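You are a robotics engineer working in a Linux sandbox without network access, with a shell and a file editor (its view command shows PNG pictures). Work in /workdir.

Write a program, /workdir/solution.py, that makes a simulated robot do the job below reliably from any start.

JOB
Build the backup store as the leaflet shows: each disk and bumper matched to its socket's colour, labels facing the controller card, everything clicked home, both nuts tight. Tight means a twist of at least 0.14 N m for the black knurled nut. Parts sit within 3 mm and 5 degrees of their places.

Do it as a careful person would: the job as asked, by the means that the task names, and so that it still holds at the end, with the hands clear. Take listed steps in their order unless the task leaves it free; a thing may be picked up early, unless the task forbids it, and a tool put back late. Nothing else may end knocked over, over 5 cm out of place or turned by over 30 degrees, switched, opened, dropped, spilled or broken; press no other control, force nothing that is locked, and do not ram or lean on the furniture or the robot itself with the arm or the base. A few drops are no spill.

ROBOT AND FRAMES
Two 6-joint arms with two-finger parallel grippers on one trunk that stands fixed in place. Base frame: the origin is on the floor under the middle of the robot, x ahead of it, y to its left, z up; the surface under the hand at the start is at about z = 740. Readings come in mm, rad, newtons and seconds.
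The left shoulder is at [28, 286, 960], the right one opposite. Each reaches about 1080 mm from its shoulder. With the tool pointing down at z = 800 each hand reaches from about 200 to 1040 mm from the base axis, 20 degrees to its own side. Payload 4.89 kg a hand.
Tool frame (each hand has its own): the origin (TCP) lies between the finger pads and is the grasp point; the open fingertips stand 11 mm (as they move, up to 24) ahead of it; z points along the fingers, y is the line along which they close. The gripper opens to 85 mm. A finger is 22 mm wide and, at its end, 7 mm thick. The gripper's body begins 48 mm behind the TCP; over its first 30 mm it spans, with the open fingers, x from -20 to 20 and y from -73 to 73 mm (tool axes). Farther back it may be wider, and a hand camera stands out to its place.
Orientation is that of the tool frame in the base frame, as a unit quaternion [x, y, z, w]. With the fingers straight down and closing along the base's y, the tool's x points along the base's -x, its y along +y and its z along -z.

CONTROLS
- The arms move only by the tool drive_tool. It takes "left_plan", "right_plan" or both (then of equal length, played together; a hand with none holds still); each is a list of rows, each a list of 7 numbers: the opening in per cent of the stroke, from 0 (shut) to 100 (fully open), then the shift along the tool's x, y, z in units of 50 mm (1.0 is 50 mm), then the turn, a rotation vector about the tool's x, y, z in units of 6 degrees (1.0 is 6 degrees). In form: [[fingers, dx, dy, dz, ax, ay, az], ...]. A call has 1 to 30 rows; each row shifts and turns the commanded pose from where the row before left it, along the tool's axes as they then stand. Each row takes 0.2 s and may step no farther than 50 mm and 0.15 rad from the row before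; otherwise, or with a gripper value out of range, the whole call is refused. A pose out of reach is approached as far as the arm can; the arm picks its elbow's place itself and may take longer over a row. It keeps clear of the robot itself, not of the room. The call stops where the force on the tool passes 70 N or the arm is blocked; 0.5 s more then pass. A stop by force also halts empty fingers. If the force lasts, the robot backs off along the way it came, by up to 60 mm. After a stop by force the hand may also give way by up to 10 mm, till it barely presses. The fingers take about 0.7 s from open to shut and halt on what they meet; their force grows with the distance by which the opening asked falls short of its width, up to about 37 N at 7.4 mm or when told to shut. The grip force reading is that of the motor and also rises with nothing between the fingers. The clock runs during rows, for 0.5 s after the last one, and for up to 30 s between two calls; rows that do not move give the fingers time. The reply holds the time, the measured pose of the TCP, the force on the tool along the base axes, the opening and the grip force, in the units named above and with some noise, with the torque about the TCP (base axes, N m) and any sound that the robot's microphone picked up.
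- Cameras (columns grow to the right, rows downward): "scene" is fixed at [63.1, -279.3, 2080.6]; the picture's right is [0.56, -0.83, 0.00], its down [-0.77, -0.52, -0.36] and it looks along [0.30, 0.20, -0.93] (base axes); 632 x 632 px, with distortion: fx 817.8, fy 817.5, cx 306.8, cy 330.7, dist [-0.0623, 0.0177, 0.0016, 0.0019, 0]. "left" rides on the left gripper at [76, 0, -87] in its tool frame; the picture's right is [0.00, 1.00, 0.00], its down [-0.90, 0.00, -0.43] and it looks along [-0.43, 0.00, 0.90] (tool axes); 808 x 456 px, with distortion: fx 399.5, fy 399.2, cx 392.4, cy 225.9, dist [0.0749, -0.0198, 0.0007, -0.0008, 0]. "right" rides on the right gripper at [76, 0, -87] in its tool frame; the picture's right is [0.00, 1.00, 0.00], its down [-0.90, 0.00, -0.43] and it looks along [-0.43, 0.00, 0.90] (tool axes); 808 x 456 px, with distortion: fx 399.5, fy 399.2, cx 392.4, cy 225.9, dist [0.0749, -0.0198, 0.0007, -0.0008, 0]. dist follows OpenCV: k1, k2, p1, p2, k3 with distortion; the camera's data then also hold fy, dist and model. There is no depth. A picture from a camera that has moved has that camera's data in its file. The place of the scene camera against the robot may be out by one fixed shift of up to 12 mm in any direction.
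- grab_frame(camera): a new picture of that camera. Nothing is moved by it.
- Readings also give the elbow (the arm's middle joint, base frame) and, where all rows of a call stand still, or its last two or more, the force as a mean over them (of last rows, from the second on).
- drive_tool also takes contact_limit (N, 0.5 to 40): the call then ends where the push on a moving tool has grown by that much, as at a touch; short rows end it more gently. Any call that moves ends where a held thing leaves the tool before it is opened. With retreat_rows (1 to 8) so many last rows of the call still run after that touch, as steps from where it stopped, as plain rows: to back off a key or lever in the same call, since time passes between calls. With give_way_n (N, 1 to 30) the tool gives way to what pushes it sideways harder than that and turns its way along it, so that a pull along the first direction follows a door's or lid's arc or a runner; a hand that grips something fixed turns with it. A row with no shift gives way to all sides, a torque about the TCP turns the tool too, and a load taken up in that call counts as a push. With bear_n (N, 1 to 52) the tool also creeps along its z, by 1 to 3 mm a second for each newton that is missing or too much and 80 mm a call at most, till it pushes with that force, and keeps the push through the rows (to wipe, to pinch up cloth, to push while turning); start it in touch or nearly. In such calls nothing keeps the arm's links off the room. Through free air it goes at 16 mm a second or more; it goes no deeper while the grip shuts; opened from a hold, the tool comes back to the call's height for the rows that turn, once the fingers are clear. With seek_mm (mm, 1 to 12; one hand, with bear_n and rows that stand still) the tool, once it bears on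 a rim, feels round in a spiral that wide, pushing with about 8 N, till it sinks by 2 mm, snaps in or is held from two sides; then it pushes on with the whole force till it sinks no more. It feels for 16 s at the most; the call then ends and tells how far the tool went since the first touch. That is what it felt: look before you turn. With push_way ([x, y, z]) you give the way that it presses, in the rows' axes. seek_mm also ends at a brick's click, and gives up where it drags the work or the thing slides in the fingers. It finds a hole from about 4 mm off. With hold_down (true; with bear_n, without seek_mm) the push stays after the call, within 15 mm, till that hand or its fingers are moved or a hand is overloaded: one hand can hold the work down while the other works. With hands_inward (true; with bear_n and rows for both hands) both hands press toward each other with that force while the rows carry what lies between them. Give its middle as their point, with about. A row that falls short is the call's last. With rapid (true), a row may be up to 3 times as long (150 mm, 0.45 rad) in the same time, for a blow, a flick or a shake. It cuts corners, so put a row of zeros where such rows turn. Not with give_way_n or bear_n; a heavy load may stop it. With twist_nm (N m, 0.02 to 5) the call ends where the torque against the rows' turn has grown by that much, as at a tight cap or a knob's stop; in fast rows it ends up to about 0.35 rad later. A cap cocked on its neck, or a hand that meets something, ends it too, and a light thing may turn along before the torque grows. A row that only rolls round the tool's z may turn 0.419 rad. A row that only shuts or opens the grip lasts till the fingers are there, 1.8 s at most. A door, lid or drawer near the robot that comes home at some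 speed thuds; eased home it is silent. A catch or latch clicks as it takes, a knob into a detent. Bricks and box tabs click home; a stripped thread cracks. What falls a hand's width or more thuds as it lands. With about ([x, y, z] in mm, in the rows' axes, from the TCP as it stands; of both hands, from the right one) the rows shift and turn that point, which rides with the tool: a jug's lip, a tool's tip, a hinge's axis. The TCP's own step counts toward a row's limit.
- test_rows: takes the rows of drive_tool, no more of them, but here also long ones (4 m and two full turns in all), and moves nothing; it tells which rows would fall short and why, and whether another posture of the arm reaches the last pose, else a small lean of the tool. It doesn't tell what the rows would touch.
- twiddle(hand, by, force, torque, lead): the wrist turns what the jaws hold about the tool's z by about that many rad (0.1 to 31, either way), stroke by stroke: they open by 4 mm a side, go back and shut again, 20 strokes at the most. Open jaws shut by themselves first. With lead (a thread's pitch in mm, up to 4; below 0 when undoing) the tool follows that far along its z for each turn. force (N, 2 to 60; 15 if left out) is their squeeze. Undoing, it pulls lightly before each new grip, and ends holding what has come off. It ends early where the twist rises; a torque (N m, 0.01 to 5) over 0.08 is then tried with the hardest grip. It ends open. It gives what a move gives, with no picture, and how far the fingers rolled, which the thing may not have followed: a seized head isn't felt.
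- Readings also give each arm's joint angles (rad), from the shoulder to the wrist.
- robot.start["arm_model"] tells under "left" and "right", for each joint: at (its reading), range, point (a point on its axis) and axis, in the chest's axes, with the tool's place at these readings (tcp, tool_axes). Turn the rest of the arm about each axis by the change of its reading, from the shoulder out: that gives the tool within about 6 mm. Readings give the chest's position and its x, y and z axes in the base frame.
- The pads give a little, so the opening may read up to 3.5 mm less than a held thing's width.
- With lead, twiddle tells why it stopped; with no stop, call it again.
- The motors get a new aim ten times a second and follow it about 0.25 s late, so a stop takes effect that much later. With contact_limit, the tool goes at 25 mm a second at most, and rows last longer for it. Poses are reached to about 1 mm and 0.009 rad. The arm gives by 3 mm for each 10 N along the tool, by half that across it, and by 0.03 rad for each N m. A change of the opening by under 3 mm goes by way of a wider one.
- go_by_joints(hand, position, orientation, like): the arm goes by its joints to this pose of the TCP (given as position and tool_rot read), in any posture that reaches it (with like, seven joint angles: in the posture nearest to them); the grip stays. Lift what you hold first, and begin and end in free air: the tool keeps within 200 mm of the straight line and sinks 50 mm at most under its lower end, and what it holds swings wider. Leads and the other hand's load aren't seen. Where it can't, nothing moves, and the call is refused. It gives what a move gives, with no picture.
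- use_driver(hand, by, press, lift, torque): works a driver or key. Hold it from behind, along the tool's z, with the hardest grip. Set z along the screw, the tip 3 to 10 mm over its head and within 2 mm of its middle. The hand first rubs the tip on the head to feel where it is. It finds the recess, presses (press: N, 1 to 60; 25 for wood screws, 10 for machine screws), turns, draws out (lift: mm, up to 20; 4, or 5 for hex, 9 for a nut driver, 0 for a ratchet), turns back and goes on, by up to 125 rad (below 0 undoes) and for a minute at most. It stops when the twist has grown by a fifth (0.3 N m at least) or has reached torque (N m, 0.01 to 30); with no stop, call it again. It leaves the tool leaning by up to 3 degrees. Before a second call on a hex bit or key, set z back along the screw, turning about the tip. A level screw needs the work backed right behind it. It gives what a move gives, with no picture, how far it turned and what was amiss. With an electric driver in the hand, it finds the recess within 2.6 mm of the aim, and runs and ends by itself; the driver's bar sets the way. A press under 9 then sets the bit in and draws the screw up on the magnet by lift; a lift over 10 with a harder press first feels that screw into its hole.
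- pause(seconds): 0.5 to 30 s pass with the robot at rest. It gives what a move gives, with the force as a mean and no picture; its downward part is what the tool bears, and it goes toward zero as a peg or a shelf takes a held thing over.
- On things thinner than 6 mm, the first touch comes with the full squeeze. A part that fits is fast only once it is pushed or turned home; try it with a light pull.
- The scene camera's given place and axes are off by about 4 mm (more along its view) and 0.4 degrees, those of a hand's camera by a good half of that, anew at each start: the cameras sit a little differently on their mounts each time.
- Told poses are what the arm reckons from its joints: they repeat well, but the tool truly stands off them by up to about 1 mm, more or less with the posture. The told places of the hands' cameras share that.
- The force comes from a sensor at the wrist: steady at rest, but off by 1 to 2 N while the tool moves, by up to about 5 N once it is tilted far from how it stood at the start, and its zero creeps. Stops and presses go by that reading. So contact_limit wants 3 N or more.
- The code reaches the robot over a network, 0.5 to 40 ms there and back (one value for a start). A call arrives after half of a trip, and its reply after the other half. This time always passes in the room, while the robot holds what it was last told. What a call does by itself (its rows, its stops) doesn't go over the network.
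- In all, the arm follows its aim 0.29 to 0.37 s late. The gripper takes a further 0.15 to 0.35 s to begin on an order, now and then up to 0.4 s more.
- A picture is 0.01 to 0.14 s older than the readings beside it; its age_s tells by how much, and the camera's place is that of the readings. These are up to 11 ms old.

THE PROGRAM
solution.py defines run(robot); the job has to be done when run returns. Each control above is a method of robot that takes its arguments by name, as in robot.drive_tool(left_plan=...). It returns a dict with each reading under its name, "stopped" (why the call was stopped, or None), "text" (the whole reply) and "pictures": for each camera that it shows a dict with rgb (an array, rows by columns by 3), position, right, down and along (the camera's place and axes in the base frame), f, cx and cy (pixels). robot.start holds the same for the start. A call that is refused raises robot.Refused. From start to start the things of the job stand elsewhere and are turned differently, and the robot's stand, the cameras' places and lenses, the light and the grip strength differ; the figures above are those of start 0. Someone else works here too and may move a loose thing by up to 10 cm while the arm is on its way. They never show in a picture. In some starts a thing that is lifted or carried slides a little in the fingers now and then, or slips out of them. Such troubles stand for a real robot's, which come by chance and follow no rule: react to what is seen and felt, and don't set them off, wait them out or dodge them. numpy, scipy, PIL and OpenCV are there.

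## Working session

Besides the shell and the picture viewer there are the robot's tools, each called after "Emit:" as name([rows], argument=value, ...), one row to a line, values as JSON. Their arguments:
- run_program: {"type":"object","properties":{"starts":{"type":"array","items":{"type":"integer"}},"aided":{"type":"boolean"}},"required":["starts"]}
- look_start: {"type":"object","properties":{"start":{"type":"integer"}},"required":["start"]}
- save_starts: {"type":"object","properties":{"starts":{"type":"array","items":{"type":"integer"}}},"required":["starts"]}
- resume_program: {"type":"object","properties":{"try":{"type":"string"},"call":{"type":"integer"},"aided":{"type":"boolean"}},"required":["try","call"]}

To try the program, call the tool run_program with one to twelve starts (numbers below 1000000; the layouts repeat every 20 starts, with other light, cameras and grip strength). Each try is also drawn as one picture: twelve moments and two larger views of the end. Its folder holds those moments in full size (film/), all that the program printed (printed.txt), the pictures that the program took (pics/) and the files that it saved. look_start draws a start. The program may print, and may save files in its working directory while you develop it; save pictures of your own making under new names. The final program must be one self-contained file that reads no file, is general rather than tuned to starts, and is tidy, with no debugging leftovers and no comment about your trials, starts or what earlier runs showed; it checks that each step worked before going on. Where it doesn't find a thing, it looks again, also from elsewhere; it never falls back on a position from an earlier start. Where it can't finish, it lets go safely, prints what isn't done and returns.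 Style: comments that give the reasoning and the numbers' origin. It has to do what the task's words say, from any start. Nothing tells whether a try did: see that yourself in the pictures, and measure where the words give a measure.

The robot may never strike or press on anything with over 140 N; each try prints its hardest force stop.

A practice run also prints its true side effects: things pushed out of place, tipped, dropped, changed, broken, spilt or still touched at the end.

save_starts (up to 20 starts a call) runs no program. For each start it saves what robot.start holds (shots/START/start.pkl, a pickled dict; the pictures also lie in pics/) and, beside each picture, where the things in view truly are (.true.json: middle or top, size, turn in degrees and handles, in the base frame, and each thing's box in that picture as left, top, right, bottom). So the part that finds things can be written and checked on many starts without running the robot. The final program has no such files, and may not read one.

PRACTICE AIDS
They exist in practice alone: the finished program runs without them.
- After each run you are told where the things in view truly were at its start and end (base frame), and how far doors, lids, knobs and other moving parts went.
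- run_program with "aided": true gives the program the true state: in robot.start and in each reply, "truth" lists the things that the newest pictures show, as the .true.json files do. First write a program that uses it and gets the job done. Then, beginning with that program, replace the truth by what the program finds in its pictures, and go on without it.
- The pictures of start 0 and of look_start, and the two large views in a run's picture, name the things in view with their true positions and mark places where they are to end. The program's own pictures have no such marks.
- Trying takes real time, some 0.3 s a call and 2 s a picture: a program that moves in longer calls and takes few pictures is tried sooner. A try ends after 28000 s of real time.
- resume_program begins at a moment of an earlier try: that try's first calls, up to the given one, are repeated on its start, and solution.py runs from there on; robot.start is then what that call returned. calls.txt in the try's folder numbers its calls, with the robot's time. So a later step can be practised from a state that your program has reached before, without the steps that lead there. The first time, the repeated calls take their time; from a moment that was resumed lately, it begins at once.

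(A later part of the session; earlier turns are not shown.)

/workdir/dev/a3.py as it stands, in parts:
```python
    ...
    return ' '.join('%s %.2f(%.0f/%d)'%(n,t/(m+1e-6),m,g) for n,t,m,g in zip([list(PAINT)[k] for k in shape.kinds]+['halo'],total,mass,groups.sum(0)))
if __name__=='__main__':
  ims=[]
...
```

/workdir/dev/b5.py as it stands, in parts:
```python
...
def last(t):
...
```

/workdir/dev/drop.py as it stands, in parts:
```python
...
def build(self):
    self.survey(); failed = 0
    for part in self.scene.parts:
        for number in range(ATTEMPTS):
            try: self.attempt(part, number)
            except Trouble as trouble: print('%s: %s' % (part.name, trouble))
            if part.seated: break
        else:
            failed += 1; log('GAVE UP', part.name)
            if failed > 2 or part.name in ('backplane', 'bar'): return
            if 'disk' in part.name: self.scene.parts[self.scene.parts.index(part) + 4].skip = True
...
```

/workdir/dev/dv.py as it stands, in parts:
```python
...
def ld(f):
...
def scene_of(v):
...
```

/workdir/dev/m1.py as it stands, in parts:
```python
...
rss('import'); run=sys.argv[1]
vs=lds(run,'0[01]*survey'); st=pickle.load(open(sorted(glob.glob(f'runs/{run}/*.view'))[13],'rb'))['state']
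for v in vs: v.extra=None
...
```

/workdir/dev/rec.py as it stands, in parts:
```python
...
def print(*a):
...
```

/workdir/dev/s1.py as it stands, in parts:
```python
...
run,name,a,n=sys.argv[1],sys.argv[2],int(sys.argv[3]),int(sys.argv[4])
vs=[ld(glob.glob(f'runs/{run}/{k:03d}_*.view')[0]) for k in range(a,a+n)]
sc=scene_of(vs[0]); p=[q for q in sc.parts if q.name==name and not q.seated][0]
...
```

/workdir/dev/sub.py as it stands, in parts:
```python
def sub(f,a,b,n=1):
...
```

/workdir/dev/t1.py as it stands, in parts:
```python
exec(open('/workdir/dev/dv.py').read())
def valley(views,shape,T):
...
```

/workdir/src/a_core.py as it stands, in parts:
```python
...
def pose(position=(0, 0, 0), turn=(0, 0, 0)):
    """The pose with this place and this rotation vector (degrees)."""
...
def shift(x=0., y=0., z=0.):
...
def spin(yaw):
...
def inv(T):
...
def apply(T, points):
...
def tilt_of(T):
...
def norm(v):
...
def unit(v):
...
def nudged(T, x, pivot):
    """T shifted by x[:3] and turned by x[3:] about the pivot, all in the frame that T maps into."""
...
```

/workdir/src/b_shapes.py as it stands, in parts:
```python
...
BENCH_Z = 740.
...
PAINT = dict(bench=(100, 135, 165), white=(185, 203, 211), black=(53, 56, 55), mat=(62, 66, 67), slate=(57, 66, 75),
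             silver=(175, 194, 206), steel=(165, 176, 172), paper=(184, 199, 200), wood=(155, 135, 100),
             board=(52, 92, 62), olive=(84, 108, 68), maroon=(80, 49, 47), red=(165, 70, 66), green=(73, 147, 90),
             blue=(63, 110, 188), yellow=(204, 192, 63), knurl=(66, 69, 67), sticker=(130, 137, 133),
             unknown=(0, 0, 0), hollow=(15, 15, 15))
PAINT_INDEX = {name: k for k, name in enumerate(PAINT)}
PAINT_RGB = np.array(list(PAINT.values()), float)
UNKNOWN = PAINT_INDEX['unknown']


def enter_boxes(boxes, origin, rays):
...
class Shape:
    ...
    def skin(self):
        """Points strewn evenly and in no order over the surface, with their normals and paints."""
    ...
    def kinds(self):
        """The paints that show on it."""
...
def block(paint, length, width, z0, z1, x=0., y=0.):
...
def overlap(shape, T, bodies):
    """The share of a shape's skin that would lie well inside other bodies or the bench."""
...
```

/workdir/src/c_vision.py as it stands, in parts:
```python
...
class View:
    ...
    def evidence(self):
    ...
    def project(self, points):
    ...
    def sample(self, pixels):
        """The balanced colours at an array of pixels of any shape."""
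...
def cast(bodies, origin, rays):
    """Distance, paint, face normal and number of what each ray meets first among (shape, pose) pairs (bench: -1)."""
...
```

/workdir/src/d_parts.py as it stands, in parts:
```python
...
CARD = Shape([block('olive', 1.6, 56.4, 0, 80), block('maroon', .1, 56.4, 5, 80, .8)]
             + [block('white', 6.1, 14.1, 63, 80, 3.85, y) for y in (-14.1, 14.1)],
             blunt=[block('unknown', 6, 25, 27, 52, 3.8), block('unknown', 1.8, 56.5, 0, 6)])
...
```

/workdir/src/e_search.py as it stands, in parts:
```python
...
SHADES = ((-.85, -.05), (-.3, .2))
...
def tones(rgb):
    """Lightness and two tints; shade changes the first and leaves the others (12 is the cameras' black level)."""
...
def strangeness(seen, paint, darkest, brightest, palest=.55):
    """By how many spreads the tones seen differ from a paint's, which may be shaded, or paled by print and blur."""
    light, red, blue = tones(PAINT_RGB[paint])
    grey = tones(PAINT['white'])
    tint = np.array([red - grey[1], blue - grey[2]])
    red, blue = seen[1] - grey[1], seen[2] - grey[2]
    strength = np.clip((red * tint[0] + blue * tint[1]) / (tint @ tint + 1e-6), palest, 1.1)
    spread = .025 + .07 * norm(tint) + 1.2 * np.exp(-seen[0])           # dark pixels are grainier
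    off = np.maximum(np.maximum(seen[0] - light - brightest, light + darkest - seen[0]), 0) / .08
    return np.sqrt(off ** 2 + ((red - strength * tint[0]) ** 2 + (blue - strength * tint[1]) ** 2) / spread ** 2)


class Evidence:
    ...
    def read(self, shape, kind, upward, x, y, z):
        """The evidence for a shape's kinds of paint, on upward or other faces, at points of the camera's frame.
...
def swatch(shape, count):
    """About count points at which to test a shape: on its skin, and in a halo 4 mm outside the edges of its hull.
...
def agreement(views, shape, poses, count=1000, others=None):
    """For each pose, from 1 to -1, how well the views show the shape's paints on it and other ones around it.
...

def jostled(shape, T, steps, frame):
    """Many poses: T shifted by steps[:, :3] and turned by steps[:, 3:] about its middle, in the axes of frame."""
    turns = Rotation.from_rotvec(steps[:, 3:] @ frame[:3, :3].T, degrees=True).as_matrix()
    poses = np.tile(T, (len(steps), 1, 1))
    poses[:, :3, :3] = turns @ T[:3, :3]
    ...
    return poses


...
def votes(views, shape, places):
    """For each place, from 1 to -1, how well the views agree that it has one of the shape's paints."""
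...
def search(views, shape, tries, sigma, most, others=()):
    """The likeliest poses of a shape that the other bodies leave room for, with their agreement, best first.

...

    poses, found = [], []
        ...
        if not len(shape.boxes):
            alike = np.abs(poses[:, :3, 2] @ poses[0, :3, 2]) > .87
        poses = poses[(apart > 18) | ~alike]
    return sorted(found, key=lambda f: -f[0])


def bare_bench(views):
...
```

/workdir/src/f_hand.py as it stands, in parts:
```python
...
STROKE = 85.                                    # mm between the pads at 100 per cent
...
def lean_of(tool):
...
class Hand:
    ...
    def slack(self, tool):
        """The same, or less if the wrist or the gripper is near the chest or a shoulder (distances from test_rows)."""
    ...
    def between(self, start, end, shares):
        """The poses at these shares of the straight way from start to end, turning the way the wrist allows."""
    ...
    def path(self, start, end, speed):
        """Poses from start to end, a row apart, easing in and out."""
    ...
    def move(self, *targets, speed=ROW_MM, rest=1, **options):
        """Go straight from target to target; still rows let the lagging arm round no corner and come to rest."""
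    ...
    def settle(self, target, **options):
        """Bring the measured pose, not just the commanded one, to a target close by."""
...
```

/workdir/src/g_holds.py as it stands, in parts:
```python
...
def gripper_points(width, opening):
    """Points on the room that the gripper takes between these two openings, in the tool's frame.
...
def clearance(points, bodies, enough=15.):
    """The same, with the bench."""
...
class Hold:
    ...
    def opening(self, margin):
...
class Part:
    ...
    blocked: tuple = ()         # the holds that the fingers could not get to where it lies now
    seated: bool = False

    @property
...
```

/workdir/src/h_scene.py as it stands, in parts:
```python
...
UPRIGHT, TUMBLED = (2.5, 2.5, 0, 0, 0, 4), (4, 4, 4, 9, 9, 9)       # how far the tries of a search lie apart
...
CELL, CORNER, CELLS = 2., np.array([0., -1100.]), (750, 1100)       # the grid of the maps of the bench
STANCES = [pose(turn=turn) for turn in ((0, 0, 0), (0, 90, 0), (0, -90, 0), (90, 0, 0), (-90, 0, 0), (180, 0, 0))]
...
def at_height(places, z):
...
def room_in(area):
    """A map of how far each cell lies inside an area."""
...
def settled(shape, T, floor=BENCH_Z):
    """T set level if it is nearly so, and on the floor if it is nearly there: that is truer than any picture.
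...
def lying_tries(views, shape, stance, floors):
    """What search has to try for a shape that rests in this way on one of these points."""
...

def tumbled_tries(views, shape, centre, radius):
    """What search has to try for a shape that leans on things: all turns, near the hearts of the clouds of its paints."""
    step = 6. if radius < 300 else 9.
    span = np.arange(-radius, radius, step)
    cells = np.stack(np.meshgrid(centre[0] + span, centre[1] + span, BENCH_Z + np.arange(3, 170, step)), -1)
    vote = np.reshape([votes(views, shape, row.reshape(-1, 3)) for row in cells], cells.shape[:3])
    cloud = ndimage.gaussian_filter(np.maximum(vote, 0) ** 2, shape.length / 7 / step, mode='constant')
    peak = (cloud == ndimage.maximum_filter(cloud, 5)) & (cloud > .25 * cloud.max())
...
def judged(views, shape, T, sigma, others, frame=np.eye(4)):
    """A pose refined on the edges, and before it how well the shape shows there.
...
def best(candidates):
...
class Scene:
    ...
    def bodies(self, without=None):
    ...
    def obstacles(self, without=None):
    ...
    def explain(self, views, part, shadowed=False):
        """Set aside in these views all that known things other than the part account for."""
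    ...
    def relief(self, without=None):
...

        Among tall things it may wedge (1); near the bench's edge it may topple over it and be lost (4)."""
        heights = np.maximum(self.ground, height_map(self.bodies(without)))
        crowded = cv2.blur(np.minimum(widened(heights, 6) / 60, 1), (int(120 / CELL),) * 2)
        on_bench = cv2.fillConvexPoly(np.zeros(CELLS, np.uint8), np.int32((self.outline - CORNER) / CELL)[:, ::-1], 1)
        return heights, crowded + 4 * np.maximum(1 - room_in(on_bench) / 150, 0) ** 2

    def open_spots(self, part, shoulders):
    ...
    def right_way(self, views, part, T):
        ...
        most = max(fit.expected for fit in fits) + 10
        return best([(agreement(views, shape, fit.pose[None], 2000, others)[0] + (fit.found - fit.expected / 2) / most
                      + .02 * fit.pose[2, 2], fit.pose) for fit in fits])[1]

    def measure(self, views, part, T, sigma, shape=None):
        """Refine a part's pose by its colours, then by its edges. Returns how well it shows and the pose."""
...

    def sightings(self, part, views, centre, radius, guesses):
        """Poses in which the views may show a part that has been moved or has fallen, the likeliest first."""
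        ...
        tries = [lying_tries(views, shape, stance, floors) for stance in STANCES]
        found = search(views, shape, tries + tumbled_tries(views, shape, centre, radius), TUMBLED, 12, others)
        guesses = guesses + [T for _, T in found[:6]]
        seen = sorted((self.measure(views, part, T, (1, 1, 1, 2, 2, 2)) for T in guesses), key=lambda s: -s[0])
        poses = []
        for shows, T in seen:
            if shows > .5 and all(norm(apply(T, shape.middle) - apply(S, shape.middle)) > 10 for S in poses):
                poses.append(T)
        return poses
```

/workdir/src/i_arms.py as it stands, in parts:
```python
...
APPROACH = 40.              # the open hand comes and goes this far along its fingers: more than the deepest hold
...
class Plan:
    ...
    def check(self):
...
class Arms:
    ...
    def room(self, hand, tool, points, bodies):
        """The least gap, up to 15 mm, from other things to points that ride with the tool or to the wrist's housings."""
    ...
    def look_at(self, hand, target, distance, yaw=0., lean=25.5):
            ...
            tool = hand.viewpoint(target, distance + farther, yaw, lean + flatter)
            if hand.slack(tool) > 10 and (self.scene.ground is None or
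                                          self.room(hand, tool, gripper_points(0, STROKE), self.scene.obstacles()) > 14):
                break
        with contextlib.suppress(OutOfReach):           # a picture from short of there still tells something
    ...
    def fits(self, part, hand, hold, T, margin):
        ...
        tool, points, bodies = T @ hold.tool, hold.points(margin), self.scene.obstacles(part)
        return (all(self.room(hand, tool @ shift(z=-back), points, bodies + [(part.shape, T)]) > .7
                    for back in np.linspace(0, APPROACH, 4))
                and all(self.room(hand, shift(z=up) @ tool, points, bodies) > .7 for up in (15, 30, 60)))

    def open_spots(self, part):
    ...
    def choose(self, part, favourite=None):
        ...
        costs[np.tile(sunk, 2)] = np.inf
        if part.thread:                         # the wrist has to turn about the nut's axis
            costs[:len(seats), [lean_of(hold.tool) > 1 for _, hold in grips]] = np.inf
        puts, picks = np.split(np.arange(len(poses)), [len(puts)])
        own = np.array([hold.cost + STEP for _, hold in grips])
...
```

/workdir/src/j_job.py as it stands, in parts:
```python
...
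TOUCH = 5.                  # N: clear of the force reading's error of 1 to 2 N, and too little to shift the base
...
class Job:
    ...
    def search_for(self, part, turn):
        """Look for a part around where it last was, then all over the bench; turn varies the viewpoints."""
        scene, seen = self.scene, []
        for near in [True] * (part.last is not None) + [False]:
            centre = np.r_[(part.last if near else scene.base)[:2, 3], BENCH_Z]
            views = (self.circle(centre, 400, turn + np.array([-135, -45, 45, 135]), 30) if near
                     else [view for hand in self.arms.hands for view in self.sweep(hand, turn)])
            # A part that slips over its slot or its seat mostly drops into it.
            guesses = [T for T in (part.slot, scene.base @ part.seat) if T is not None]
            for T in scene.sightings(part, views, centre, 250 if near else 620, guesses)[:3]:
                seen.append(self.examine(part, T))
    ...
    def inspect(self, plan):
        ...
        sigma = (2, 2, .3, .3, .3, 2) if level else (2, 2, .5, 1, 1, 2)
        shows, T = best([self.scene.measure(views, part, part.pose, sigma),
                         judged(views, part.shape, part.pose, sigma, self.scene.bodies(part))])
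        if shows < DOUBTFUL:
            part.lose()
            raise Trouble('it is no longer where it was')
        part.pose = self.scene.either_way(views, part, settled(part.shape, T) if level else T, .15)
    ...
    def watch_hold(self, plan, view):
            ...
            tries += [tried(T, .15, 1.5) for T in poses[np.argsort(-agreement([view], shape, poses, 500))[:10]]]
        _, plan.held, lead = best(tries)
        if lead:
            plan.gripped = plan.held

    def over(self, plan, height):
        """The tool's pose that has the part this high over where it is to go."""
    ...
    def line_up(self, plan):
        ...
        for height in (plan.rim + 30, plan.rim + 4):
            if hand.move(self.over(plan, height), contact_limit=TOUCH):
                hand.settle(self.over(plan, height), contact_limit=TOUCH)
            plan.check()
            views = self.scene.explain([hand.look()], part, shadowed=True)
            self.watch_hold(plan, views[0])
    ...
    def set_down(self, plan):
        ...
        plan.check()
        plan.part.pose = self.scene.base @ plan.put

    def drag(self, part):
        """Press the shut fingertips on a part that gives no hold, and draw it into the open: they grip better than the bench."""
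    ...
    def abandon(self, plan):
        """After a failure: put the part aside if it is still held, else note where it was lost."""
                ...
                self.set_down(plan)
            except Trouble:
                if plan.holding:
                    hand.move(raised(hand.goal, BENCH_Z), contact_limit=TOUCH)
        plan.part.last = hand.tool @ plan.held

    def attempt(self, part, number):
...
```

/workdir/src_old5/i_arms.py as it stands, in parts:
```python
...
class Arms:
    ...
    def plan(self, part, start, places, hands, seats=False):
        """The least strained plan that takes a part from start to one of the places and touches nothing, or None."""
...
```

```bash
cd /workdir; export OMP_NUM_THREADS=1; cp -r src src_old7; cat > dev/t2.py <<'E'
exec(open('/workdir/dev/dv.py').read())
def report(vs,shape,T,sc,p):
    pts,nr,pa=shape.skin
    for v in vs:
        o=[]; eye=apply(inv(T),v.camera[:3,3]); w=apply(T,pts); vis=(np.sum(unit(eye-pts)*nr,1)>.1)&(cast([(shape,T)]+sc.bodies(p),v.camera[:3,3],unit(w-v.camera[:3,3]))[0]>norm(w-v.camera[:3,3])-1)
        for k in shape.kinds:
            m=(pa==k)&vis
            if m.sum()>10:
                s=v.sample(v.project(w[m])); se=tones(s); up=np.median(nr[m]@T[2,:3])
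                o.append('%s n%d up%.1f %s str %.1f l%.2f'%(list(PAINT)[k],m.sum(),up,np.median(s,0).round(),np.median(strangeness(se,k,*SHADES[int(up>.6)])),np.median(se[0])-tones(PAINT_RGB[k])[0]))
        print(v.name[:3],'%.2f'%agreement([v],shape,T[None])[0],o)
if __name__=='__main__':
  for run,a in (('018_start31',93),):
    vs=[ld(glob.glob(f'runs/{run}/{k:03d}_*.view')[0]) for k in range(a,a+4)]
    sc=scene_of(vs[0]); p=[q for q in sc.parts if q.name=='card'][0]; sc.explain(vs,p)
    t=[t for t in vs[0].extra['truth'] if 'card' in t['name']][0]; c=np.array(t['centre'],float)
    cands=np.array([shift(*c)@spin(y)@pose(turn=(0,t['tilt'],0))@spin(u)@shift(*-CARD.middle) for y in range(0,360,10) for u in range(0,360,10)])
    r=best([sc.measure(vs,p,T,(1,1,1,2,2,2)) for T in cands[np.argsort(-agreement(vs,CARD,cands))[:8]]]); T=r[1]
    print('shows %.2f agree %.2f'%(r[0],agreement(vs,CARD,T[None])[0]),apply(T,CARD.middle)-c,tilt_of(T),'overlap',overlap(CARD,T,sc.obstacles(p)))
    report(vs,CARD,T,sc,p)
  for f in sorted(glob.glob('runs/014_*/*card_inspect.view'))[:10]:
    v=ld(f); sc=scene_of(v); p=[q for q in sc.parts if q.name=='card'][0]; sc.explain([v],p); report([v],CARD,judged([v],CARD,p.pose,(1,)*6,[])[1],sc,p)
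E
python3 dev/t2.py
```

```text
shows 1.00 agree -0.05 [0.12 0.69 0.01] 20.25101964381329 overlap 0.015
093 0.09 ['white n64 up0.9 [103. 113. 111.] str 4.7 l-0.59', 'olive n1578 up0.3 [61. 78. 49.] str 0.1 l-0.28']
094 0.15 ['white n77 up0.9 [127. 135. 128.] str 3.7 l-0.40', 'olive n1586 up0.3 [65. 84. 52.] str 0.1 l-0.22']
095 -0.05 ['white n131 up-0.2 [91. 95. 95.] str 2.6 l-0.70', 'olive n67 up-0.2 [88. 97. 93.] str 3.3 l0.07']
096 -0.10 ['white n293 up-0.3 [109. 117. 112.] str 2.2 l-0.53', 'olive n71 up0.2 [72. 80. 69.] str 1.5 l-0.14', 'maroon n470 up-0.3 [68. 68. 61.] str 3.5 l0.11']
045 0.12 ['white n148 up0.0 [70. 73. 73.] str 2.7 l-0.93', 'olive n78 up0.0 [56. 50. 31.] str 2.5 l-0.56']
046 0.22 ['white n230 up-0.0 [82. 90. 93.] str 1.3 l-0.75', 'olive n33 up1.0 [ 91. 101.  78.] str 1.5 l0.05', 'maroon n705 up-0.0 [53. 36. 30.] str 1.9 l-0.31']
068 0.05 ['white n149 up0.0 [80. 82. 80.] str 3.8 l-0.82', 'olive n76 up0.0 [56. 55. 39.] str 1.5 l-0.47']
069 0.17 ['white n230 up-0.0 [ 88.  98. 100.] str 1.0 l-0.68', 'olive n33 up1.0 [ 90. 102.  84.] str 1.4 l0.05', 'maroon n726 up-0.0 [62. 42. 39.] str 1.9 l-0.17']
045 0.12 ['white n149 up0.0 [73. 75. 72.] str 2.8 l-0.92', 'olive n76 up0.0 [59. 63. 49.] str 2.0 l-0.33']
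046 0.31 ['white n230 up-0.0 [83. 93. 97.] str 1.0 l-0.72', 'olive n33 up1.0 [ 91. 102.  80.] str 1.2 l0.05', 'maroon n717 up-0.0 [55. 37. 34.] str 1.7 l-0.28']
121 0.19 ['white n149 up0.0 [75. 78. 77.] str 2.3 l-0.87', 'olive n76 up0.0 [55. 59. 45.] str 1.4 l-0.42']
122 0.25 ['white n230 up-0.0 [74. 82. 85.] str 1.2 l-0.83', 'olive n33 up1.0 [81. 91. 71.] str 1.1 l-0.04', 'maroon n729 up-0.0 [50. 32. 29.] str 2.3 l-0.37']
045 0.16 ['white n148 up0.0 [76. 77. 73.] str 2.8 l-0.89', 'olive n77 up0.0 [66. 72. 54.] str 2.3 l-0.23']
046 0.28 ['white n230 up-0.0 [84. 94. 97.] str 1.0 l-0.72', 'olive n33 up1.0 [ 93. 105.  81.] str 1.3 l0.08', 'maroon n711 up-0.0 [56. 40. 35.] str 1.9 l-0.24']
```

```bash
cd /workdir; export OMP_NUM_THREADS=1; cat dev/sub.py; sed -n 1,9p src/b_shapes.py; python3 - <<'E'
exec(open('/workdir/dev/sub.py').read())
sub('b_shapes',"maroon=(80, 49, 47)","maroon=(90, 54, 51)")
sub('b_shapes',"             unknown=(0, 0, 0), hollow=(15, 15, 15))\n","             tin=(135, 143, 141), unknown=(0, 0, 0), hollow=(15, 15, 15))\n")
sub('b_shapes',"PAINT_RGB = np.array(list(PAINT.values()), float)\n","""PAINT_RGB = np.array(list(PAINT.values()), float)
# What mirrors the room and its lamps may show this much lighter, darker and paler than a matt paint.
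GLOSS = np.array([dict(tin=.45, maroon=.3, olive=.15, board=.1).get(name, 0.) for name in PAINT])
""")
sub('e_search',"""    grey = tones(PAINT['white'])
""","""    grey, gloss = tones(PAINT['white']), float(GLOSS[paint])
""")
sub('e_search',"(tint @ tint + 1e-6), palest, 1.1)","(tint @ tint + 1e-6), palest - gloss, 1.1)")
sub('e_search',"light + darkest - seen[0]), 0) / .08","light + darkest - seen[0]) - gloss, 0) / .08")
sub('d_parts',"[block('white', 6.1, 14.1, 63, 80, 3.85, y)","[block('tin', 6.1, 14.1, 63, 80, 3.85, y)")
sub('e_search','''def jostled(''','''def pocket_depth(views, shape, T):
    """How plainly the views show a bumper's pocket where T has it: a band darker than the rims on both its sides.

    A pocket shows darker by 0.5 or more, a plain face by 0.25 at most; a face out of sight gets a mark between."""
    x, y = np.meshgrid(np.arange(-8.5, 8.6, .5), np.arange(-28, 28.1, 2), indexing='ij')
    depths = []
    for view in views:
        seen = np.median(tones(view.sample(view.project(apply(T, np.stack([x, y, 0 * x], -1))))), -1)
        own = ndimage.minimum_filter(seen[0] * (strangeness(seen, shape.kinds[0], -2, .3, .85) < 2.5), 2)
        rims = np.minimum(np.maximum.accumulate(own), np.maximum.accumulate(own[::-1])[::-1])
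        if rims.any() and unit(apply(inv(T), view.camera[:3, 3]))[2] < -.3:
            depths.append(np.max((rims - ndimage.grey_closing(seen[0], 5))[8:-8]))
    return max(depths, default=.38)


def jostled(''')
sub('h_scene','''        return best([(agreement(views, shape, fit.pose[None], 2000, others)[0] + (fit.found - fit.expected / 2) / most
                      + .02 * fit.pose[2, 2], fit.pose) for fit in fits])[1]
''','''        T = best([(agreement(views, shape, fit.pose[None], 2000, others)[0] + (fit.found - fit.expected / 2) / most
                   + .02 * fit.pose[2, 2], fit.pose) for fit in fits])[1]
        if part.name.endswith('bumper'):            # it is nearly square across
            rolls = [T @ nudged(np.eye(4), np.r_[0, 0, 0, 0, turn, 0], shape.hull.mean(0)) for turn in range(0, 360, 90)]
            T = max(rolls, key=lambda roll: pocket_depth(views, shape, roll))
        return T
''')
sub('h_scene','''        for shows, T in seen:
            if shows > .5 and all(norm(apply(T, shape.middle) - apply(S, shape.middle)) > 10 for S in poses):
                poses.append(T)
''','''        for shows, T in seen:
            # The leaflets picture the parts too; a real one rests on the bench, a known thing or at most a nut.
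            points = apply(T, shape.skin[0][:300])
            rests = points[:, 2].min() > BENCH_Z - 6 and clearance(points, self.bodies(part), 30) < 20
            if shows > .5 and rests and all(norm(apply(T, shape.middle) - apply(S, shape.middle)) > 10 for S in poses):
                poses.append(T)
''')
sub('h_scene','''        on_bench = cv2.fillConvexPoly(np.zeros(CELLS, np.uint8), np.int32((self.outline - CORNER) / CELL)[:, ::-1], 1)
        return heights, crowded + 4 * np.maximum(1 - room_in(on_bench) / 150, 0) ** 2
''','''        corners = np.r_[self.outline, self.outline + (400, 0)]              # at the back it is only hidden
        on_bench = cv2.fillConvexPoly(np.zeros(CELLS, np.uint8), cv2.convexHull(np.int32((corners - CORNER) / CELL)[:, ::-1]), 1)
        return heights, crowded + 5 * np.maximum(1 - room_in(on_bench) / 170, 0) ** 2
''')
sub('h_scene',"it may topple over it and be lost (4)","it may topple over it and be lost (5)")
sub('j_job','''        """Look for a part around where it last was, then all over the bench; turn varies the viewpoints."""
        scene, seen = self.scene, []
        for near in [True] * (part.last is not None) + [False]:
            centre = np.r_[(part.last if near else scene.base)[:2, 3], BENCH_Z]
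            views =''','''        """Look for a part around where it last was, then all over the bench; turn varies the viewpoints."""
        scene, seen = self.scene, []
        centre = np.r_[(scene.base if part.last is None else part.last)[:2, 3], BENCH_Z]
        for radius in (620,) if part.last is None else (250, 620 if part.thread else 450):      # only a nut rolls far
            near = radius < 300
            views =''')
sub('j_job',"centre, 250 if near else 620, guesses)","centre, radius, guesses)")
sub('j_job','''        shows, T = best([self.scene.measure(views, part, part.pose, sigma),
                         judged(views, part.shape, part.pose, sigma, self.scene.bodies(part))])
''','''        shows, T = best([self.scene.measure(views, part, part.pose, sigma),
                         judged(views, part.shape, part.pose, sigma, self.scene.bodies(part))])
        if part.last is not None:               # put down or fallen, it may lie on something
            shows, T = best([(shows, T), self.scene.measure(views, part, T, (2,) * 6)])
''')
sub('j_job','''        plan.part.pose = self.scene.base @ plan.put

    def drag''','''        plan.part.pose = settled(plan.part.shape, plan.hand.tool @ plan.held, self.scene.floor(plan))

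    def drag''')
E
grep -n "def overlap" -A8 src/*.py; grep -n "kinds" src/b_shapes.py
```

```text
def sub(f,a,b,n=1):
    f='/workdir/src/'+f if '/' not in f else f
    f=f if f.endswith('.py') else f+'.py'
    s=open(f).read(); assert s.count(a)>=1,(f,a); assert n!=1 or s.count(a)==1,(f,a,s.count(a)); open(f,'w').write(s.replace(a,b))


# ------------------------------------------------------------------ shapes

BENCH_Z = 740.

# How the upward faces look once a picture is scaled so that the bench has its colour below.
# The last two are never searched for: one stands for any colour, and how dark a hollow looks depends on the light.
PAINT = dict(bench=(100, 135, 165), white=(185, 203, 211), black=(53, 56, 55), mat=(62, 66, 67), slate=(57, 66, 75),
src/b_shapes.py:151:def overlap(shape, T, bodies):
src/b_shapes.py-152-    """The share of a shape's skin that would lie well inside other bodies or the bench."""
src/b_shapes.py-153-    points = apply(T, shape.skin[0][:200])
src/b_shapes.py-154-    within = points[:, 2] < BENCH_Z - 2
src/b_shapes.py-155-    for other, S in bodies:
src/b_shapes.py-156-        own = apply(inv(S), points)
src/b_shapes.py-157-        if np.all((own.max(0) > other.bounds[0]) & (own.min(0) < other.bounds[1])):
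src/b_shapes.py-158-            within |= other.distance(own) < -.7
src/b_shapes.py-159-    return within.mean()
87:    def kinds(self):
```

```bash
cd /workdir; export OMP_NUM_THREADS=1; python3 - <<'E'
exec(open('/workdir/dev/sub.py').read())
sub('j_job',"plan.part.pose = settled(plan.part.shape, plan.hand.tool @ plan.held, self.scene.floor(plan))","plan.part.pose = self.scene.base @ plan.put")
sub('j_job','''            if hand.move(self.over(plan, height), contact_limit=TOUCH):
                hand.settle(self.over(plan, height), contact_limit=TOUCH)
            plan.check()
''','''            target = self.over(plan, height)
            plan.may_swing |= not (hand.move(target, contact_limit=TOUCH) and hand.settle(target, contact_limit=TOUCH))
            plan.check()
''')
sub('j_job','''        _, plan.held, lead = best(tries)
        if lead:
''','''        _, plan.held, lead = best(tries)
        plan.may_swing = False
        if lead:
''')
sub('j_job','''        except Trouble:
            self.abandon(plan)
            raise
''','''        except Trouble:
            part.setbacks += plan.seats and plan.holding
            self.abandon(plan)
            raise
''')
sub('g_holds','''    seated: bool = False
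''','''    setbacks: int = 0           # how often it was brought to its seat and would not go in
    seated: bool = False
''')
sub('i_arms','''        if part.thread:                         # the wrist has to turn about the nut's axis
            costs[:len(seats), [lean_of(hold.tool) > 1 for _, hold in grips]] = np.inf
''','''        # A slanting hold at the seat is a short cut, given up once it has failed; the wrist must turn about a nut's axis.
        leans = lean_of(tools[0])
        costs[:len(seats)] += np.tile(np.where(part.thread * (leans > 1), np.inf, part.setbacks * leans / 10), 2)
''')
sub('i_arms','''        return (all(self.room(hand, tool @ shift(z=-back), points, bodies + [(part.shape, T)]) > .7
                    for back in np.linspace(0, APPROACH, 4))
                and all(self.room(hand, shift(z=up) @ tool, points, bodies) > .7 for up in (15, 30, 60)))
''','''        pinching = gripper_points(hold.width - 4, hold.opening(margin))         # with the pads' faces, which points leaves out
        return (all(self.room(hand, tool @ shift(z=-back), points, bodies + [(part.shape, T)]) > .7
                    for back in np.linspace(0, APPROACH, 4))
                and all(self.room(hand, shift(z=up) @ tool, pinching, bodies) > .7 for up in (8, 15, 30, 60)))
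''')
sub('i_arms','''            if hand.slack(tool) > 10 and (self.scene.ground is None or
                                          self.room(hand, tool, gripper_points(0, STROKE), self.scene.obstacles()) > 14):
''','''            if hand.slack(tool) > 10 and (self.scene.ground is None or self.room(
                    hand, tool, gripper_points(0, STROKE), self.scene.obstacles() + self.scene.backdrop) > 14):
''')
sub('j_job','''                except Trouble as trouble:
                    print('%s: %s' % (part.name, trouble))
''','''                except Trouble as trouble:
                    print('%s: %s' % (part.name, trouble))
''')
E
cat > dev/s2.py <<'E'
"""s2.py [runs]: replay every near search (4 views) offline"""
exec(open('/workdir/dev/dv.py').read())
import time
pat=os.environ.get('PAT','*')
for run in sys.argv[1:]:
    fs=sorted(glob.glob(f'runs/{run}/*.view')); done=set()
    for k,f in enumerate(fs):
        b=os.path.basename(f)
        if not (b.endswith('searchfor.view') and not fs[k-1].endswith('searchfor.view') and glob.fnmatch.fnmatch(b,pat)): continue
        vs=[ld(q) for q in fs[k:k+4]]; name=b.split('_')[2].replace('-',' '); sc=scene_of(vs[0]); p=[q for q in sc.parts if q.name==name and not q.seated][0]
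        tr=[t for v in vs for t in v.extra['truth'] if name.split()[0] in t['name'] and name.split()[-1] in t['name'] and 'rack' not in t['name'] and 'block' not in t['name']]
        if p.last is None or not tr: continue
        t=min(tr,key=lambda t:norm(t['centre']-p.last[:3,3])); key=(name,tuple(t['centre']))
        if key in done and not os.environ.get('ALL'): continue
        done.add(key); t0=time.time(); o=[]
        for T in sc.sightings(p,vs,np.r_[p.last[:2,3],BENCH_Z],250,[])[:3]:
            m=apply(T,p.shape.middle); o.append('%.2f e%.0f t%.0f'%(judged(vs,p.shape,T,(1,)*6,sc.bodies(p))[0],norm(t['centre']-m),tilt_of(T)))
        print(run[:3],run[9:],b[:3],name,'z%.0f t%d'%(t['centre'][2],t['tilt']),'|',' | '.join(o),flush=True)
E
(PAT='*card*' ALL=1 python3 dev/s2.py 018_start20 018_start24 > v/s1.txt 2>&1 &  PAT='*card*' ALL=1 python3 dev/s2.py 018_start31 018_start33 017_start20 017_start24 017_start31 017_start33 > v/s2.txt 2>&1; wait); cat v/s1.txt v/s2.txt
```

```text
018 20 121 card z757 t109 | 1.23 e1 t109 | 0.64 e173 t164
018 20 149 card z757 t109 | 
018 20 157 card z744 t90 | 0.70 e272 t96
018 20 173 card z744 t90 | 
018 20 193 card z744 t90 | 1.30 e1 t90
018 20 201 card z744 t90 | 0.93 e19 t92
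018 20 225 card z744 t90 | 1.21 e4 t96
018 20 233 card z744 t90 | 0.54 e95 t68
018 20 257 card z744 t90 | 
018 20 273 card z744 t90 | 
018 31 093 card z799 t19 | 0.79 e324 t123
018 31 121 card z799 t19 | 0.80 e250 t28 | 0.62 e254 t38
018 31 149 card z799 t19 | 0.53 e250 t38 | 0.53 e250 t33
018 31 175 card z799 t19 | 
018 31 203 card z799 t19 | 0.74 e646 t28 | 0.59 e515 t11
018 31 215 card z799 t19 | 
018 33 080 card z758 t105 | 0.83 e12 t82 | 0.54 e205 t11
018 33 088 card z758 t105 | 1.05 e11 t75 | 1.02 e10 t91 | 0.73 e22 t95
```

```bash
cd /workdir; export OMP_NUM_THREADS=1; cat > dev/t3.py <<'E'
__name__='x'
exec(open('/workdir/dev/t2.py').read())
def groups(views,shape,T,count=1000):
    points, first, second, kind, groups = swatch(shape, count); halo=groups[:,-1]>0; out=[]
    for view in views:
        S=inv(view.camera)@T; eye=inv(S)[:3,3]; facing,flank=[(n@eye-np.sum(points*n,1))/norm(eye) for n in (first,second)]
        w=np.where(halo,(facing>0)&(flank<0),np.maximum(facing,0)); value,seen=view.evidence.read(shape,kind,first@T[2,:3]>.6,*apply(S,points).T.astype('f4'))
        out.append(' '.join('%5.2f/%3.0f'%(a/(b+1e-6),b) for a,b in zip((w*value)@groups,(w*seen)@groups)))
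    print([list(PAINT)[k] for k in shape.kinds],groups.sum(0)); print('\n'.join(out))
for run,a in (('018_start20',157),('018_start31',93)):
    vs=[ld(glob.glob(f'runs/{run}/{k:03d}_*.view')[0]) for k in range(a,a+4)]
    sc=scene_of(vs[0]); p=[q for q in sc.parts if q.name=='card'][0]; sc.explain(vs,p)
    t=[t for t in vs[0].extra['truth'] if 'card' in t['name']][0]; c=np.array(t['centre'],float)
    cands=np.array([shift(*c)@spin(y)@pose(turn=(0,t['tilt'],0))@spin(u)@shift(*-CARD.middle) for y in range(0,360,10) for u in range(0,360,10)])
    r=best([sc.measure(vs,p,T,(1,1,1,2,2,2)) for T in cands[np.argsort(-agreement(vs,CARD,cands))[:8]]]); T=r[1]
    print('shows %.2f'%r[0],[round(agreement(vs,CARD,T[None],n)[0],2) for n in (40,150,1000)],apply(T,CARD.middle)-c,tilt_of(T),'vote',votes(vs,CARD,apply(T,CARD.hull.mean(0))[None]))
    groups(vs,CARD,T)
    centre=np.r_[p.last[:2,3],BENCH_Z]; sky=np.r_[centre[:2],1e5]; others=sc.obstacles(p)
    rays = unit(at_height(sc.on_bench(centre, 250, 4.), BENCH_Z) - sky); floors = sky + rays * cast(others, sky, rays)[0][:, None]
    tries = [lying_tries(vs, CARD, stance, floors) for stance in STANCES]; tt=tumbled_tries(vs, CARD, centre, 250)
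    print([len(m) for _,m in tries],[m.mean(0) for _,m in tt],c)
    for s,S in search(vs,CARD,tries+tt,TUMBLED,12,others)[:8]: print('%.2f'%s,apply(S,CARD.middle).round(),end='; ')
    print()
E
python3 dev/t3.py
```

```text
shows 1.13 [np.float64(0.29), np.float64(0.17), np.float64(0.3)] [ 0.44 -0.05 -1.06] 89.6710197398663 vote [0.67]
['olive', 'maroon', 'tin'] [235. 206. 161. 297.]
-1.00/  3  0.83/174  0.30/ 67 -1.00/ 72
-0.02/  3  0.89/182  0.48/ 64 -1.00/ 79
-1.00/  1  0.92/182  0.48/ 68 -1.00/ 71
-0.98/  1  0.13/174  0.57/ 57 -1.00/ 72
[1836, 3669, 3789, 2570, 2570, 1836] [array([714.94, -38.63, 869.  ]), array([630.94, -38.63, 755.  ]), array([750.94, -56.63, 833.  ]), array([ 426.94, -122.63,  887.  ])] [630. -45. 744.]
0.47 [ 437. -135.  911.]; 0.47 [ 431. -139.  904.]; 0.44 [ 433. -128.  909.]; 0.44 [ 439. -136.  911.]; 0.40 [ 439. -137.  902.]; 0.40 [ 431. -136.  909.]; 0.39 [ 431. -138.  883.]; 0.38 [ 439. -127.  905.]; 
shows 1.42 [np.float64(0.23), np.float64(0.32), np.float64(0.4)] [0.18 0.72 0.15] 20.226170663049082 vote [0.86]
['olive', 'maroon', 'tin'] [235. 206. 161. 297.]
 0.93/132  0.00/  0 -0.40/ 21 -0.88/ 71
 0.94/133  0.00/  0 -0.10/ 19 -0.77/ 70
 0.00/  1 -0.16/ 12  0.41/ 24 -0.86/ 68
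 0.87/  4  0.31/ 25  0.68/ 31 -0.31/ 65
[1874, 2280, 2286, 1996, 1996, 1874] [array([176.3,  23.6, 767. ]), array([182.3,  29.6, 869. ]), array([ 182.3, -192.4,  791. ]), array([ 176.3, -114.4,  779. ])] [427.  13. 799.]
0.59 [ 185. -203.  785.]; 0.58 [178.  12. 876.]; 0.56 [172.   9. 861.]; 0.56 [176.  25. 874.]; 0.55 [ 163. -205.  769.]; 0.55 [ 167. -210.  773.]; 0.53 [177.   6. 892.]; 0.53 [170.  38. 854.]; 
```

```bash
cd /workdir; awk '/^class Outline/,/^class Fit/' src/c_vision.py; sed -n 58,112p src/b_shapes.py
```

```text
class Outline:
    """The points of a shape's edges that a view should show, each with the change of colour across it."""

    def __init__(self, view, shape, T, others, reach, clear=2.5):
        self.view = view
        eye = view.camera[:3, 3]
        points, tangents = shape.edges(apply(inv(T), eye))
        world = apply(T, points)
        at = view.project(world)
        along = view.project(apply(T, points + tangents)) - at
        end_on = norm(along) * norm(world - eye) / view.focal[0] < .15
        keep = view.inside(at, 4) & ~end_on & ((world - eye) @ view.camera[:3, 2] > 20)
        points, world, at, along = points[keep], world[keep], at[keep], unit(along[keep])
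        across = along[:, ::-1] * [1, -1]
        self.points, self.at, self.across, self.change = points, at, across, np.zeros((len(at), 3))
        if not len(at):
            return
        bodies = [(shape, T)] + list(others) + gripper_bodies(view)
        steps = np.array([-clear, -.8, .8, clear])
        rays = np.r_[unit(world - eye), view.rays(at + steps[:, None, None] * across)]
        depth, paint, normal, body = cast(bodies, eye, rays)
        colour = shaded(paint, normal).reshape(5, -1, 3)
        paint, own = paint.reshape(5, -1), body.reshape(5, -1) == 0
        # What lies behind the shape is taken from the picture, just beyond where the edge is sought.
        for side, near, far in ((-1, 2, 1), (1, 3, 4)):
            behind = view.sample(at + side * (reach + np.array([1., 2.]))[:, None, None] * across).mean(0)
            colour[near][~own[near]] = behind[~own[near]]
            colour[far][~own[far]] = behind[~own[far]]
        change = colour[3] - colour[2]
        # A second edge close by would pull the measure toward itself, unless it is much the fainter one.
        crowd = np.maximum(norm(colour[1] - colour[2]), norm(colour[4] - colour[3]))
        hidden = (paint == UNKNOWN) & (own | (body.reshape(5, -1) > len(others)))
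        keep = ((depth[:len(at)] > norm(world - eye) - 1.) & (norm(change) > 18) & (crowd < .45 * norm(change))
                & ~hidden.any(0) & (own[2] | own[3]))
        self.points, self.at, self.across, self.change = points[keep], at[keep], across[keep], change[keep]

    def profile(self, reach):
        """Offsets across each edge (px) and how steeply the picture changes there in the expected way."""
        offsets = np.arange(-reach - 1, reach + 1.01, .5)
        along = self.across[:, ::-1] * [-1, 1]
        pixels = (self.at[:, None, None] + offsets[None, :, None, None] * self.across[:, None, None]
                  + np.array([-2, -.7, .7, 2])[None, None, :, None] * along[:, None, None])
        level = np.einsum('nkc,nc->nk', self.view.sample(pixels).mean(2), unit(self.change))
        return offsets[1:-1], level[:, 2:] - level[:, :-2]

    def match(self, reach):
        """Find each edge within reach px: sets found (pixels) and weight (0 where none shows)."""
        self.found, self.weight = self.at, np.zeros(len(self.at))
        if not len(self.at):
            return self
        offsets, slope = self.profile(reach)
        middle = slope[:, 1:-1]
        peak = (middle >= slope[:, :-2]) & (middle > slope[:, 2:])
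        # A blurred edge climbs by about 0.4 of its step per px; steeper ones are no likelier to be ours.
        usual = .4 * norm(self.change)[:, None]
        merit = peak * np.minimum(middle, usual) * np.exp(-.5 * (offsets[1:-1] / reach) ** 2)
        best, row = merit.argmax(1) + 1, np.arange(len(slope))
        before, top, after = slope[row, best - 1], slope[row, best], slope[row, best + 1]
        fine = np.clip(.5 * (before - after) / np.minimum(before - 2 * top + after, -1e-6), -1, 1)
        self.found = self.at + (offsets[best] + .5 * fine)[:, None] * self.across
        shows = (merit.max(1) > 0) & (top > np.maximum(3., .18 * usual[:, 0]))
        self.weight = shows * np.clip(top / 20., .2, 1.)
        return self

    def misses(self, in_camera):
        """Distance (px) from each edge, with the shape at this pose in the camera's frame, to the one found."""
        return np.sum((self.view.pixels(apply(in_camera, self.points)) - self.found) * self.across, 1)


def solve(misses, weight, x, sigma, scale):
    """Robust least squares (Tukey's weights, cut off at scale px), with x drawn to 0 by its spread sigma.

    An edge point counts as good to 0.6 px: neighbours share their errors."""
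    free = np.flatnonzero(sigma > 0)
    x = x.copy()
    for cut in (2.5 * scale, 1.5 * scale, scale, scale):
        r = misses(x)
        J = np.array([(misses(x + 1e-3 * np.eye(len(x))[k]) - r) / 1e-3 for k in free]).T
        w = weight * np.maximum(1 - (r / cut) ** 2, 0) ** 2 / .6 ** 2
        H = J.T @ (w[:, None] * J) + np.diag(sigma[free] ** -2.)
        x[free] -= np.linalg.solve(H, J.T @ (w * r) + x[free] / sigma[free] ** 2)
    return x


class Fit:
        self.points, self.tangents = np.concatenate(points), np.concatenate(tangents)

    def stations(self, low, high):
        """Places along an edge, away from its corners."""
        if high - low < 2.5:
            return np.zeros(0)
        count = int(np.clip(round((high - low) / self.spacing), 2, 30))
        return low + (high - low) * (np.arange(count) + 1) / (count + 1)

    def distance(self, points):
        """How far points of the shape's frame lie outside it (below 0: inside); rods count as their boxes."""
        beyond = np.abs(np.ascontiguousarray(points.T) - self.centres[:, :, None]) - self.sizes[:, :, None] / 2
        return np.min(np.linalg.norm(np.maximum(beyond, 0), axis=1) + np.minimum(beyond.max(1), 0), 0)

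    def skin(self):
        """Points strewn evenly and in no order over the surface, with their normals and paints."""
        random = np.random.default_rng(0)
        area = (self.sizes.prod(1)[:, None] / self.sizes).ravel()
        part, axis = np.divmod(random.choice(len(area), 8000, p=area / area.sum()), 3)
        normals = np.eye(3)[axis] * random.choice([-1, 1], (len(part), 1))
        within = np.where(normals == 0, random.uniform(-1, 1, normals.shape), normals)
        rod, flank = part >= len(self.boxes), (part >= len(self.boxes)) & (axis < 2)
        within[flank, :2] = normals[flank, :2] = unit(within[flank, :2])
        points = self.centres[part] + within * self.sizes[part] / 2
        bare = np.where(rod, norm(within[:, :2]) < 1.001, self.distance(points + .02 * normals) > 0)
        return points[bare], normals[bare], self.paints[part[bare]]

    def kinds(self):
        """The paints that show on it."""
        return sorted(paint for paint in set(self.skin[2].tolist()) if paint < UNKNOWN)

    def edges(self, eye):
        """Points on the edges and their directions; a rod's flanks depend on where it is seen from."""
        points, tangents = [self.points], [self.tangents]
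        for x, y, r, z0, z1 in self.rods:
            toward = np.arctan2(eye[1] - y, eye[0] - x)
            half = np.arccos(min(1., r / max(np.hypot(eye[0] - x, eye[1] - y), 1e-6)))
            z = self.stations(z0, z1)
            for angle in (toward - half, toward + half):
                points.append(np.c_[0 * z + x + r * np.cos(angle), 0 * z + y + r * np.sin(angle), z])
                tangents.append(np.tile([0., 0., 1.], (len(z), 1)))
        return np.concatenate(points), np.concatenate(tangents)

    def hit(self, origin, rays):
        """Distance, paint and normal where rays, in the shape's frame, meet it."""
        row = np.arange(len(rays))
        t, by_axis = enter_boxes(self.blocks, origin, rays)
        flank = np.zeros(t.shape, bool)
        for k, (x, y, r, z0, z1) in enumerate(self.rods, len(self.boxes)):
            o, d = origin[:2] - (x, y), rays[:, :2]
            a, b = np.maximum(norm(d) ** 2, 1e-12), d @ o
            root = np.sqrt(np.maximum(b * b - a * (o @ o - r * r), 0))
            enter, leave = (-b - root) / a, (-b + root) / a
```

```bash
cd /workdir; export OMP_NUM_THREADS=1; python3 - <<'E'
exec(open('/workdir/dev/sub.py').read())
sub('e_search','''def tumbled_tries(views, shape, centre, radius):
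    """What search has to try for a shape that leans on things: all turns, near the hearts of the clouds of its paints."""
    step = 6. if radius < 300 else 9.
    span = np.arange(-radius, radius, step)
    cells = np.stack(np.meshgrid(centre[0] + span, centre[1] + span, BENCH_Z + np.arange(3, 170, step)), -1)
    vote = np.reshape([votes(views, shape, row.reshape(-1, 3)) for row in cells], cells.shape[:3])
''','''def tumbled_tries(views, shape, floors):
    """What search has to try for a shape that leans on things: all turns, near the hearts of the clouds of its paints."""
    low, high = floors.min(0), floors.max(0)
    step = 6. if np.max(high - low) < 600 else 9.
    cells = np.stack(np.meshgrid(*map(np.arange, (*low[:2], BENCH_Z + 3), (*high[:2], BENCH_Z + 170), [step] * 3)), -1)
    borne = KDTree(floors).query(cells, distance_upper_bound=shape.length / 2 + 10)[0] < np.inf
    vote = np.zeros(cells.shape[:3])
    vote[borne] = np.concatenate([votes(views, shape, some) for some in np.array_split(cells[borne], 20)])
''')
sub('e_search','''            alike = np.abs(poses[:, :3, 2] @ poses[0, :3, 2]) > .87
        poses = poses[(apart > 18) | ~alike]
''','''            alike = np.abs(poses[:, :3, 2] @ poses[0, :3, 2]) > .87
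        # One look-alike must not use up all the tries.
        worn = sum(norm(apply(T, shape.middle) - apply(poses[0], shape.middle)) < 30 for _, T in found) > 3
        poses = poses[((apart > 18) | ~alike) & (apart >= 30 * worn)]
''')
sub('h_scene',"tumbled_tries(views, shape, centre, radius), TUMBLED, 12, others)","tumbled_tries(views, shape, floors), TUMBLED, 14, others)")
sub('h_scene',"guesses = guesses + [T for _, T in found[:6]]","guesses = guesses + [T for score, T in found if score > found[0][0] - .3]")
E
(PAT='*card*' ALL=1 python3 dev/s2.py 018_start20 018_start24 > v/s1.txt 2>&1 &  PAT='*card*' ALL=1 python3 dev/s2.py 018_start31 018_start33 017_start20 017_start24 017_start31 017_start33 > v/s2.txt 2>&1; wait); cat v/s1.txt v/s2.txt
```

```text
018 20 121 card z757 t109 | 1.23 e1 t109 | 0.64 e173 t164
018 20 149 card z757 t109 | 
018 20 157 card z744 t90 | 0.70 e272 t96
018 20 173 card z744 t90 | 
018 20 193 card z744 t90 | 1.30 e1 t90
018 20 201 card z744 t90 | 0.93 e19 t92
018 20 225 card z744 t90 | 1.21 e4 t96
018 20 233 card z744 t90 | 0.54 e95 t68
018 20 257 card z744 t90 | 
018 20 273 card z744 t90 | 
018 31 093 card z799 t19 | 0.79 e324 t123
018 31 121 card z799 t19 | 0.80 e250 t28 | 0.62 e254 t38
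018 31 149 card z799 t19 | 0.53 e250 t38 | 0.53 e250 t33
018 31 175 card z799 t19 | 
018 31 203 card z799 t19 | 0.74 e646 t28 | 0.59 e515 t11
018 31 215 card z799 t19 | 
018 33 080 card z758 t105 | 0.83 e12 t82 | 0.54 e205 t11
018 33 088 card z758 t105 | 1.05 e11 t75 | 1.02 e10 t91 | 0.73 e22 t95Traceback (most recent call last):
  File "<stdin>", line 2, in <module>
  File "<string>", line 4, in sub
AssertionError: ('/workdir/src/e_search.py', 'def tumbled_tries(views, shape, centre, radius):\n    """What search has to try for a shape that leans on things: all turns, near the hearts of the clouds of its paints."""\n    step = 6. if radius < 300 else 9.\n    span = np.arange(-radius, radius, step)\n    cells = np.stack(np.meshgrid(centre[0] + span, centre[1] + span, BENCH_Z + np.arange(3, 170, step)), -1)\n    vote = np.reshape([votes(views, shape, row.reshape(-1, 3)) for row in cells], cells.shape[:3])\n')
```

```bash
cd /workdir; export OMP_NUM_THREADS=1; python3 - <<'E'
exec(open('/workdir/dev/sub.py').read())
sub('h_scene','''def tumbled_tries(views, shape, centre, radius):
    """What search has to try for a shape that leans on things: all turns, near the hearts of the clouds of its paints."""
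    step = 6. if radius < 300 else 9.
    span = np.arange(-radius, radius, step)
    cells = np.stack(np.meshgrid(centre[0] + span, centre[1] + span, BENCH_Z + np.arange(3, 170, step)), -1)
    vote = np.reshape([votes(views, shape, row.reshape(-1, 3)) for row in cells], cells.shape[:3])
''','''def tumbled_tries(views, shape, floors):
    """What search has to try for a shape that leans on things: all turns, near the hearts of the clouds of its paints."""
    low, high = floors.min(0), floors.max(0)
    step = 6. if np.max(high - low) < 600 else 9.
    cells = np.stack(np.meshgrid(*map(np.arange, (*low[:2], BENCH_Z + 3), (*high[:2], BENCH_Z + 170), [step] * 3)), -1)
    borne = KDTree(floors).query(cells, distance_upper_bound=shape.length / 2 + 10)[0] < np.inf
    vote = np.zeros(cells.shape[:3])
    vote[borne] = np.concatenate([votes(views, shape, some) for some in np.array_split(cells[borne], 20)])
''')
sub('e_search','''            alike = np.abs(poses[:, :3, 2] @ poses[0, :3, 2]) > .87
        poses = poses[(apart > 18) | ~alike]
''','''            alike = np.abs(poses[:, :3, 2] @ poses[0, :3, 2]) > .87
        # One look-alike must not use up all the tries.
        worn = sum(norm(apply(T, shape.middle) - apply(poses[0], shape.middle)) < 30 for _, T in found) > 3
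        poses = poses[((apart > 18) | ~alike) & (apart >= 30 * worn)]
''')
sub('h_scene',"tumbled_tries(views, shape, centre, radius), TUMBLED, 12, others)","tumbled_tries(views, shape, floors), TUMBLED, 14, others)")
sub('h_scene',"guesses = guesses + [T for _, T in found[:6]]","guesses = guesses + [T for score, T in found if score > found[0][0] - .3]")
E
sed -i 's/tumbled_tries(vs, CARD, centre, 250)/tumbled_tries(vs, CARD, floors)/; s/    groups(vs,CARD,T)//; s/\[:8\]: print/[:14]: print/' dev/t3.py; python3 dev/t3.py
```

```text
shows 1.13 [np.float64(0.29), np.float64(0.17), np.float64(0.3)] [ 0.44 -0.05 -1.06] 89.6710197398663 vote [0.67]
[1836, 3669, 3789, 2570, 2570, 1836] [array([628.94, -34.63, 755.  ]), array([748.94, -52.63, 827.  ]), array([ 748.94, -118.63,  827.  ]), array([748.94,  19.37, 827.  ])] [630. -45. 744.]
0.35 [630. -47. 745.]; 0.31 [515. 135. 779.]; 0.24 [ 819.   13. 1010.]; 0.23 [ 824.  -48. 1020.]; 0.23 [ 823.    4. 1023.]; 0.21 [ 818.   27. 1007.]; 0.21 [814.  10. 991.]; 0.20 [ 829.  -36. 1034.]; 0.18 [ 836.  -54. 1039.]; 0.18 [806. -70. 985.]; 0.16 [815. -60. 999.]; 0.10 [466. -18. 795.]; 
shows 1.42 [np.float64(0.23), np.float64(0.32), np.float64(0.4)] [0.18 0.72 0.15] 20.226170663049082 vote [0.86]
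[1874, 2280, 2286, 1996, 1996, 1874] [array([426.3,   3.6, 767. ]), array([624.3,  21.6, 785. ]), array([624.3,  -2.4, 833. ]), array([198.3,  27.6, 767. ])] [427.  13. 799.]
0.44 [177.  40. 783.]; 0.43 [184.  41. 784.]; 0.37 [427.  20. 780.]; 0.35 [181.  43. 794.]; 0.34 [426.  20. 779.]; 0.32 [428.  18. 779.]; 0.31 [431.  17. 779.]; 0.31 [185. -75. 769.]; 0.30 [415.  -4. 775.]; 0.30 [173.  19. 771.]; 0.29 [179.  30. 773.]; 0.29 [180.  41. 787.]; 
```

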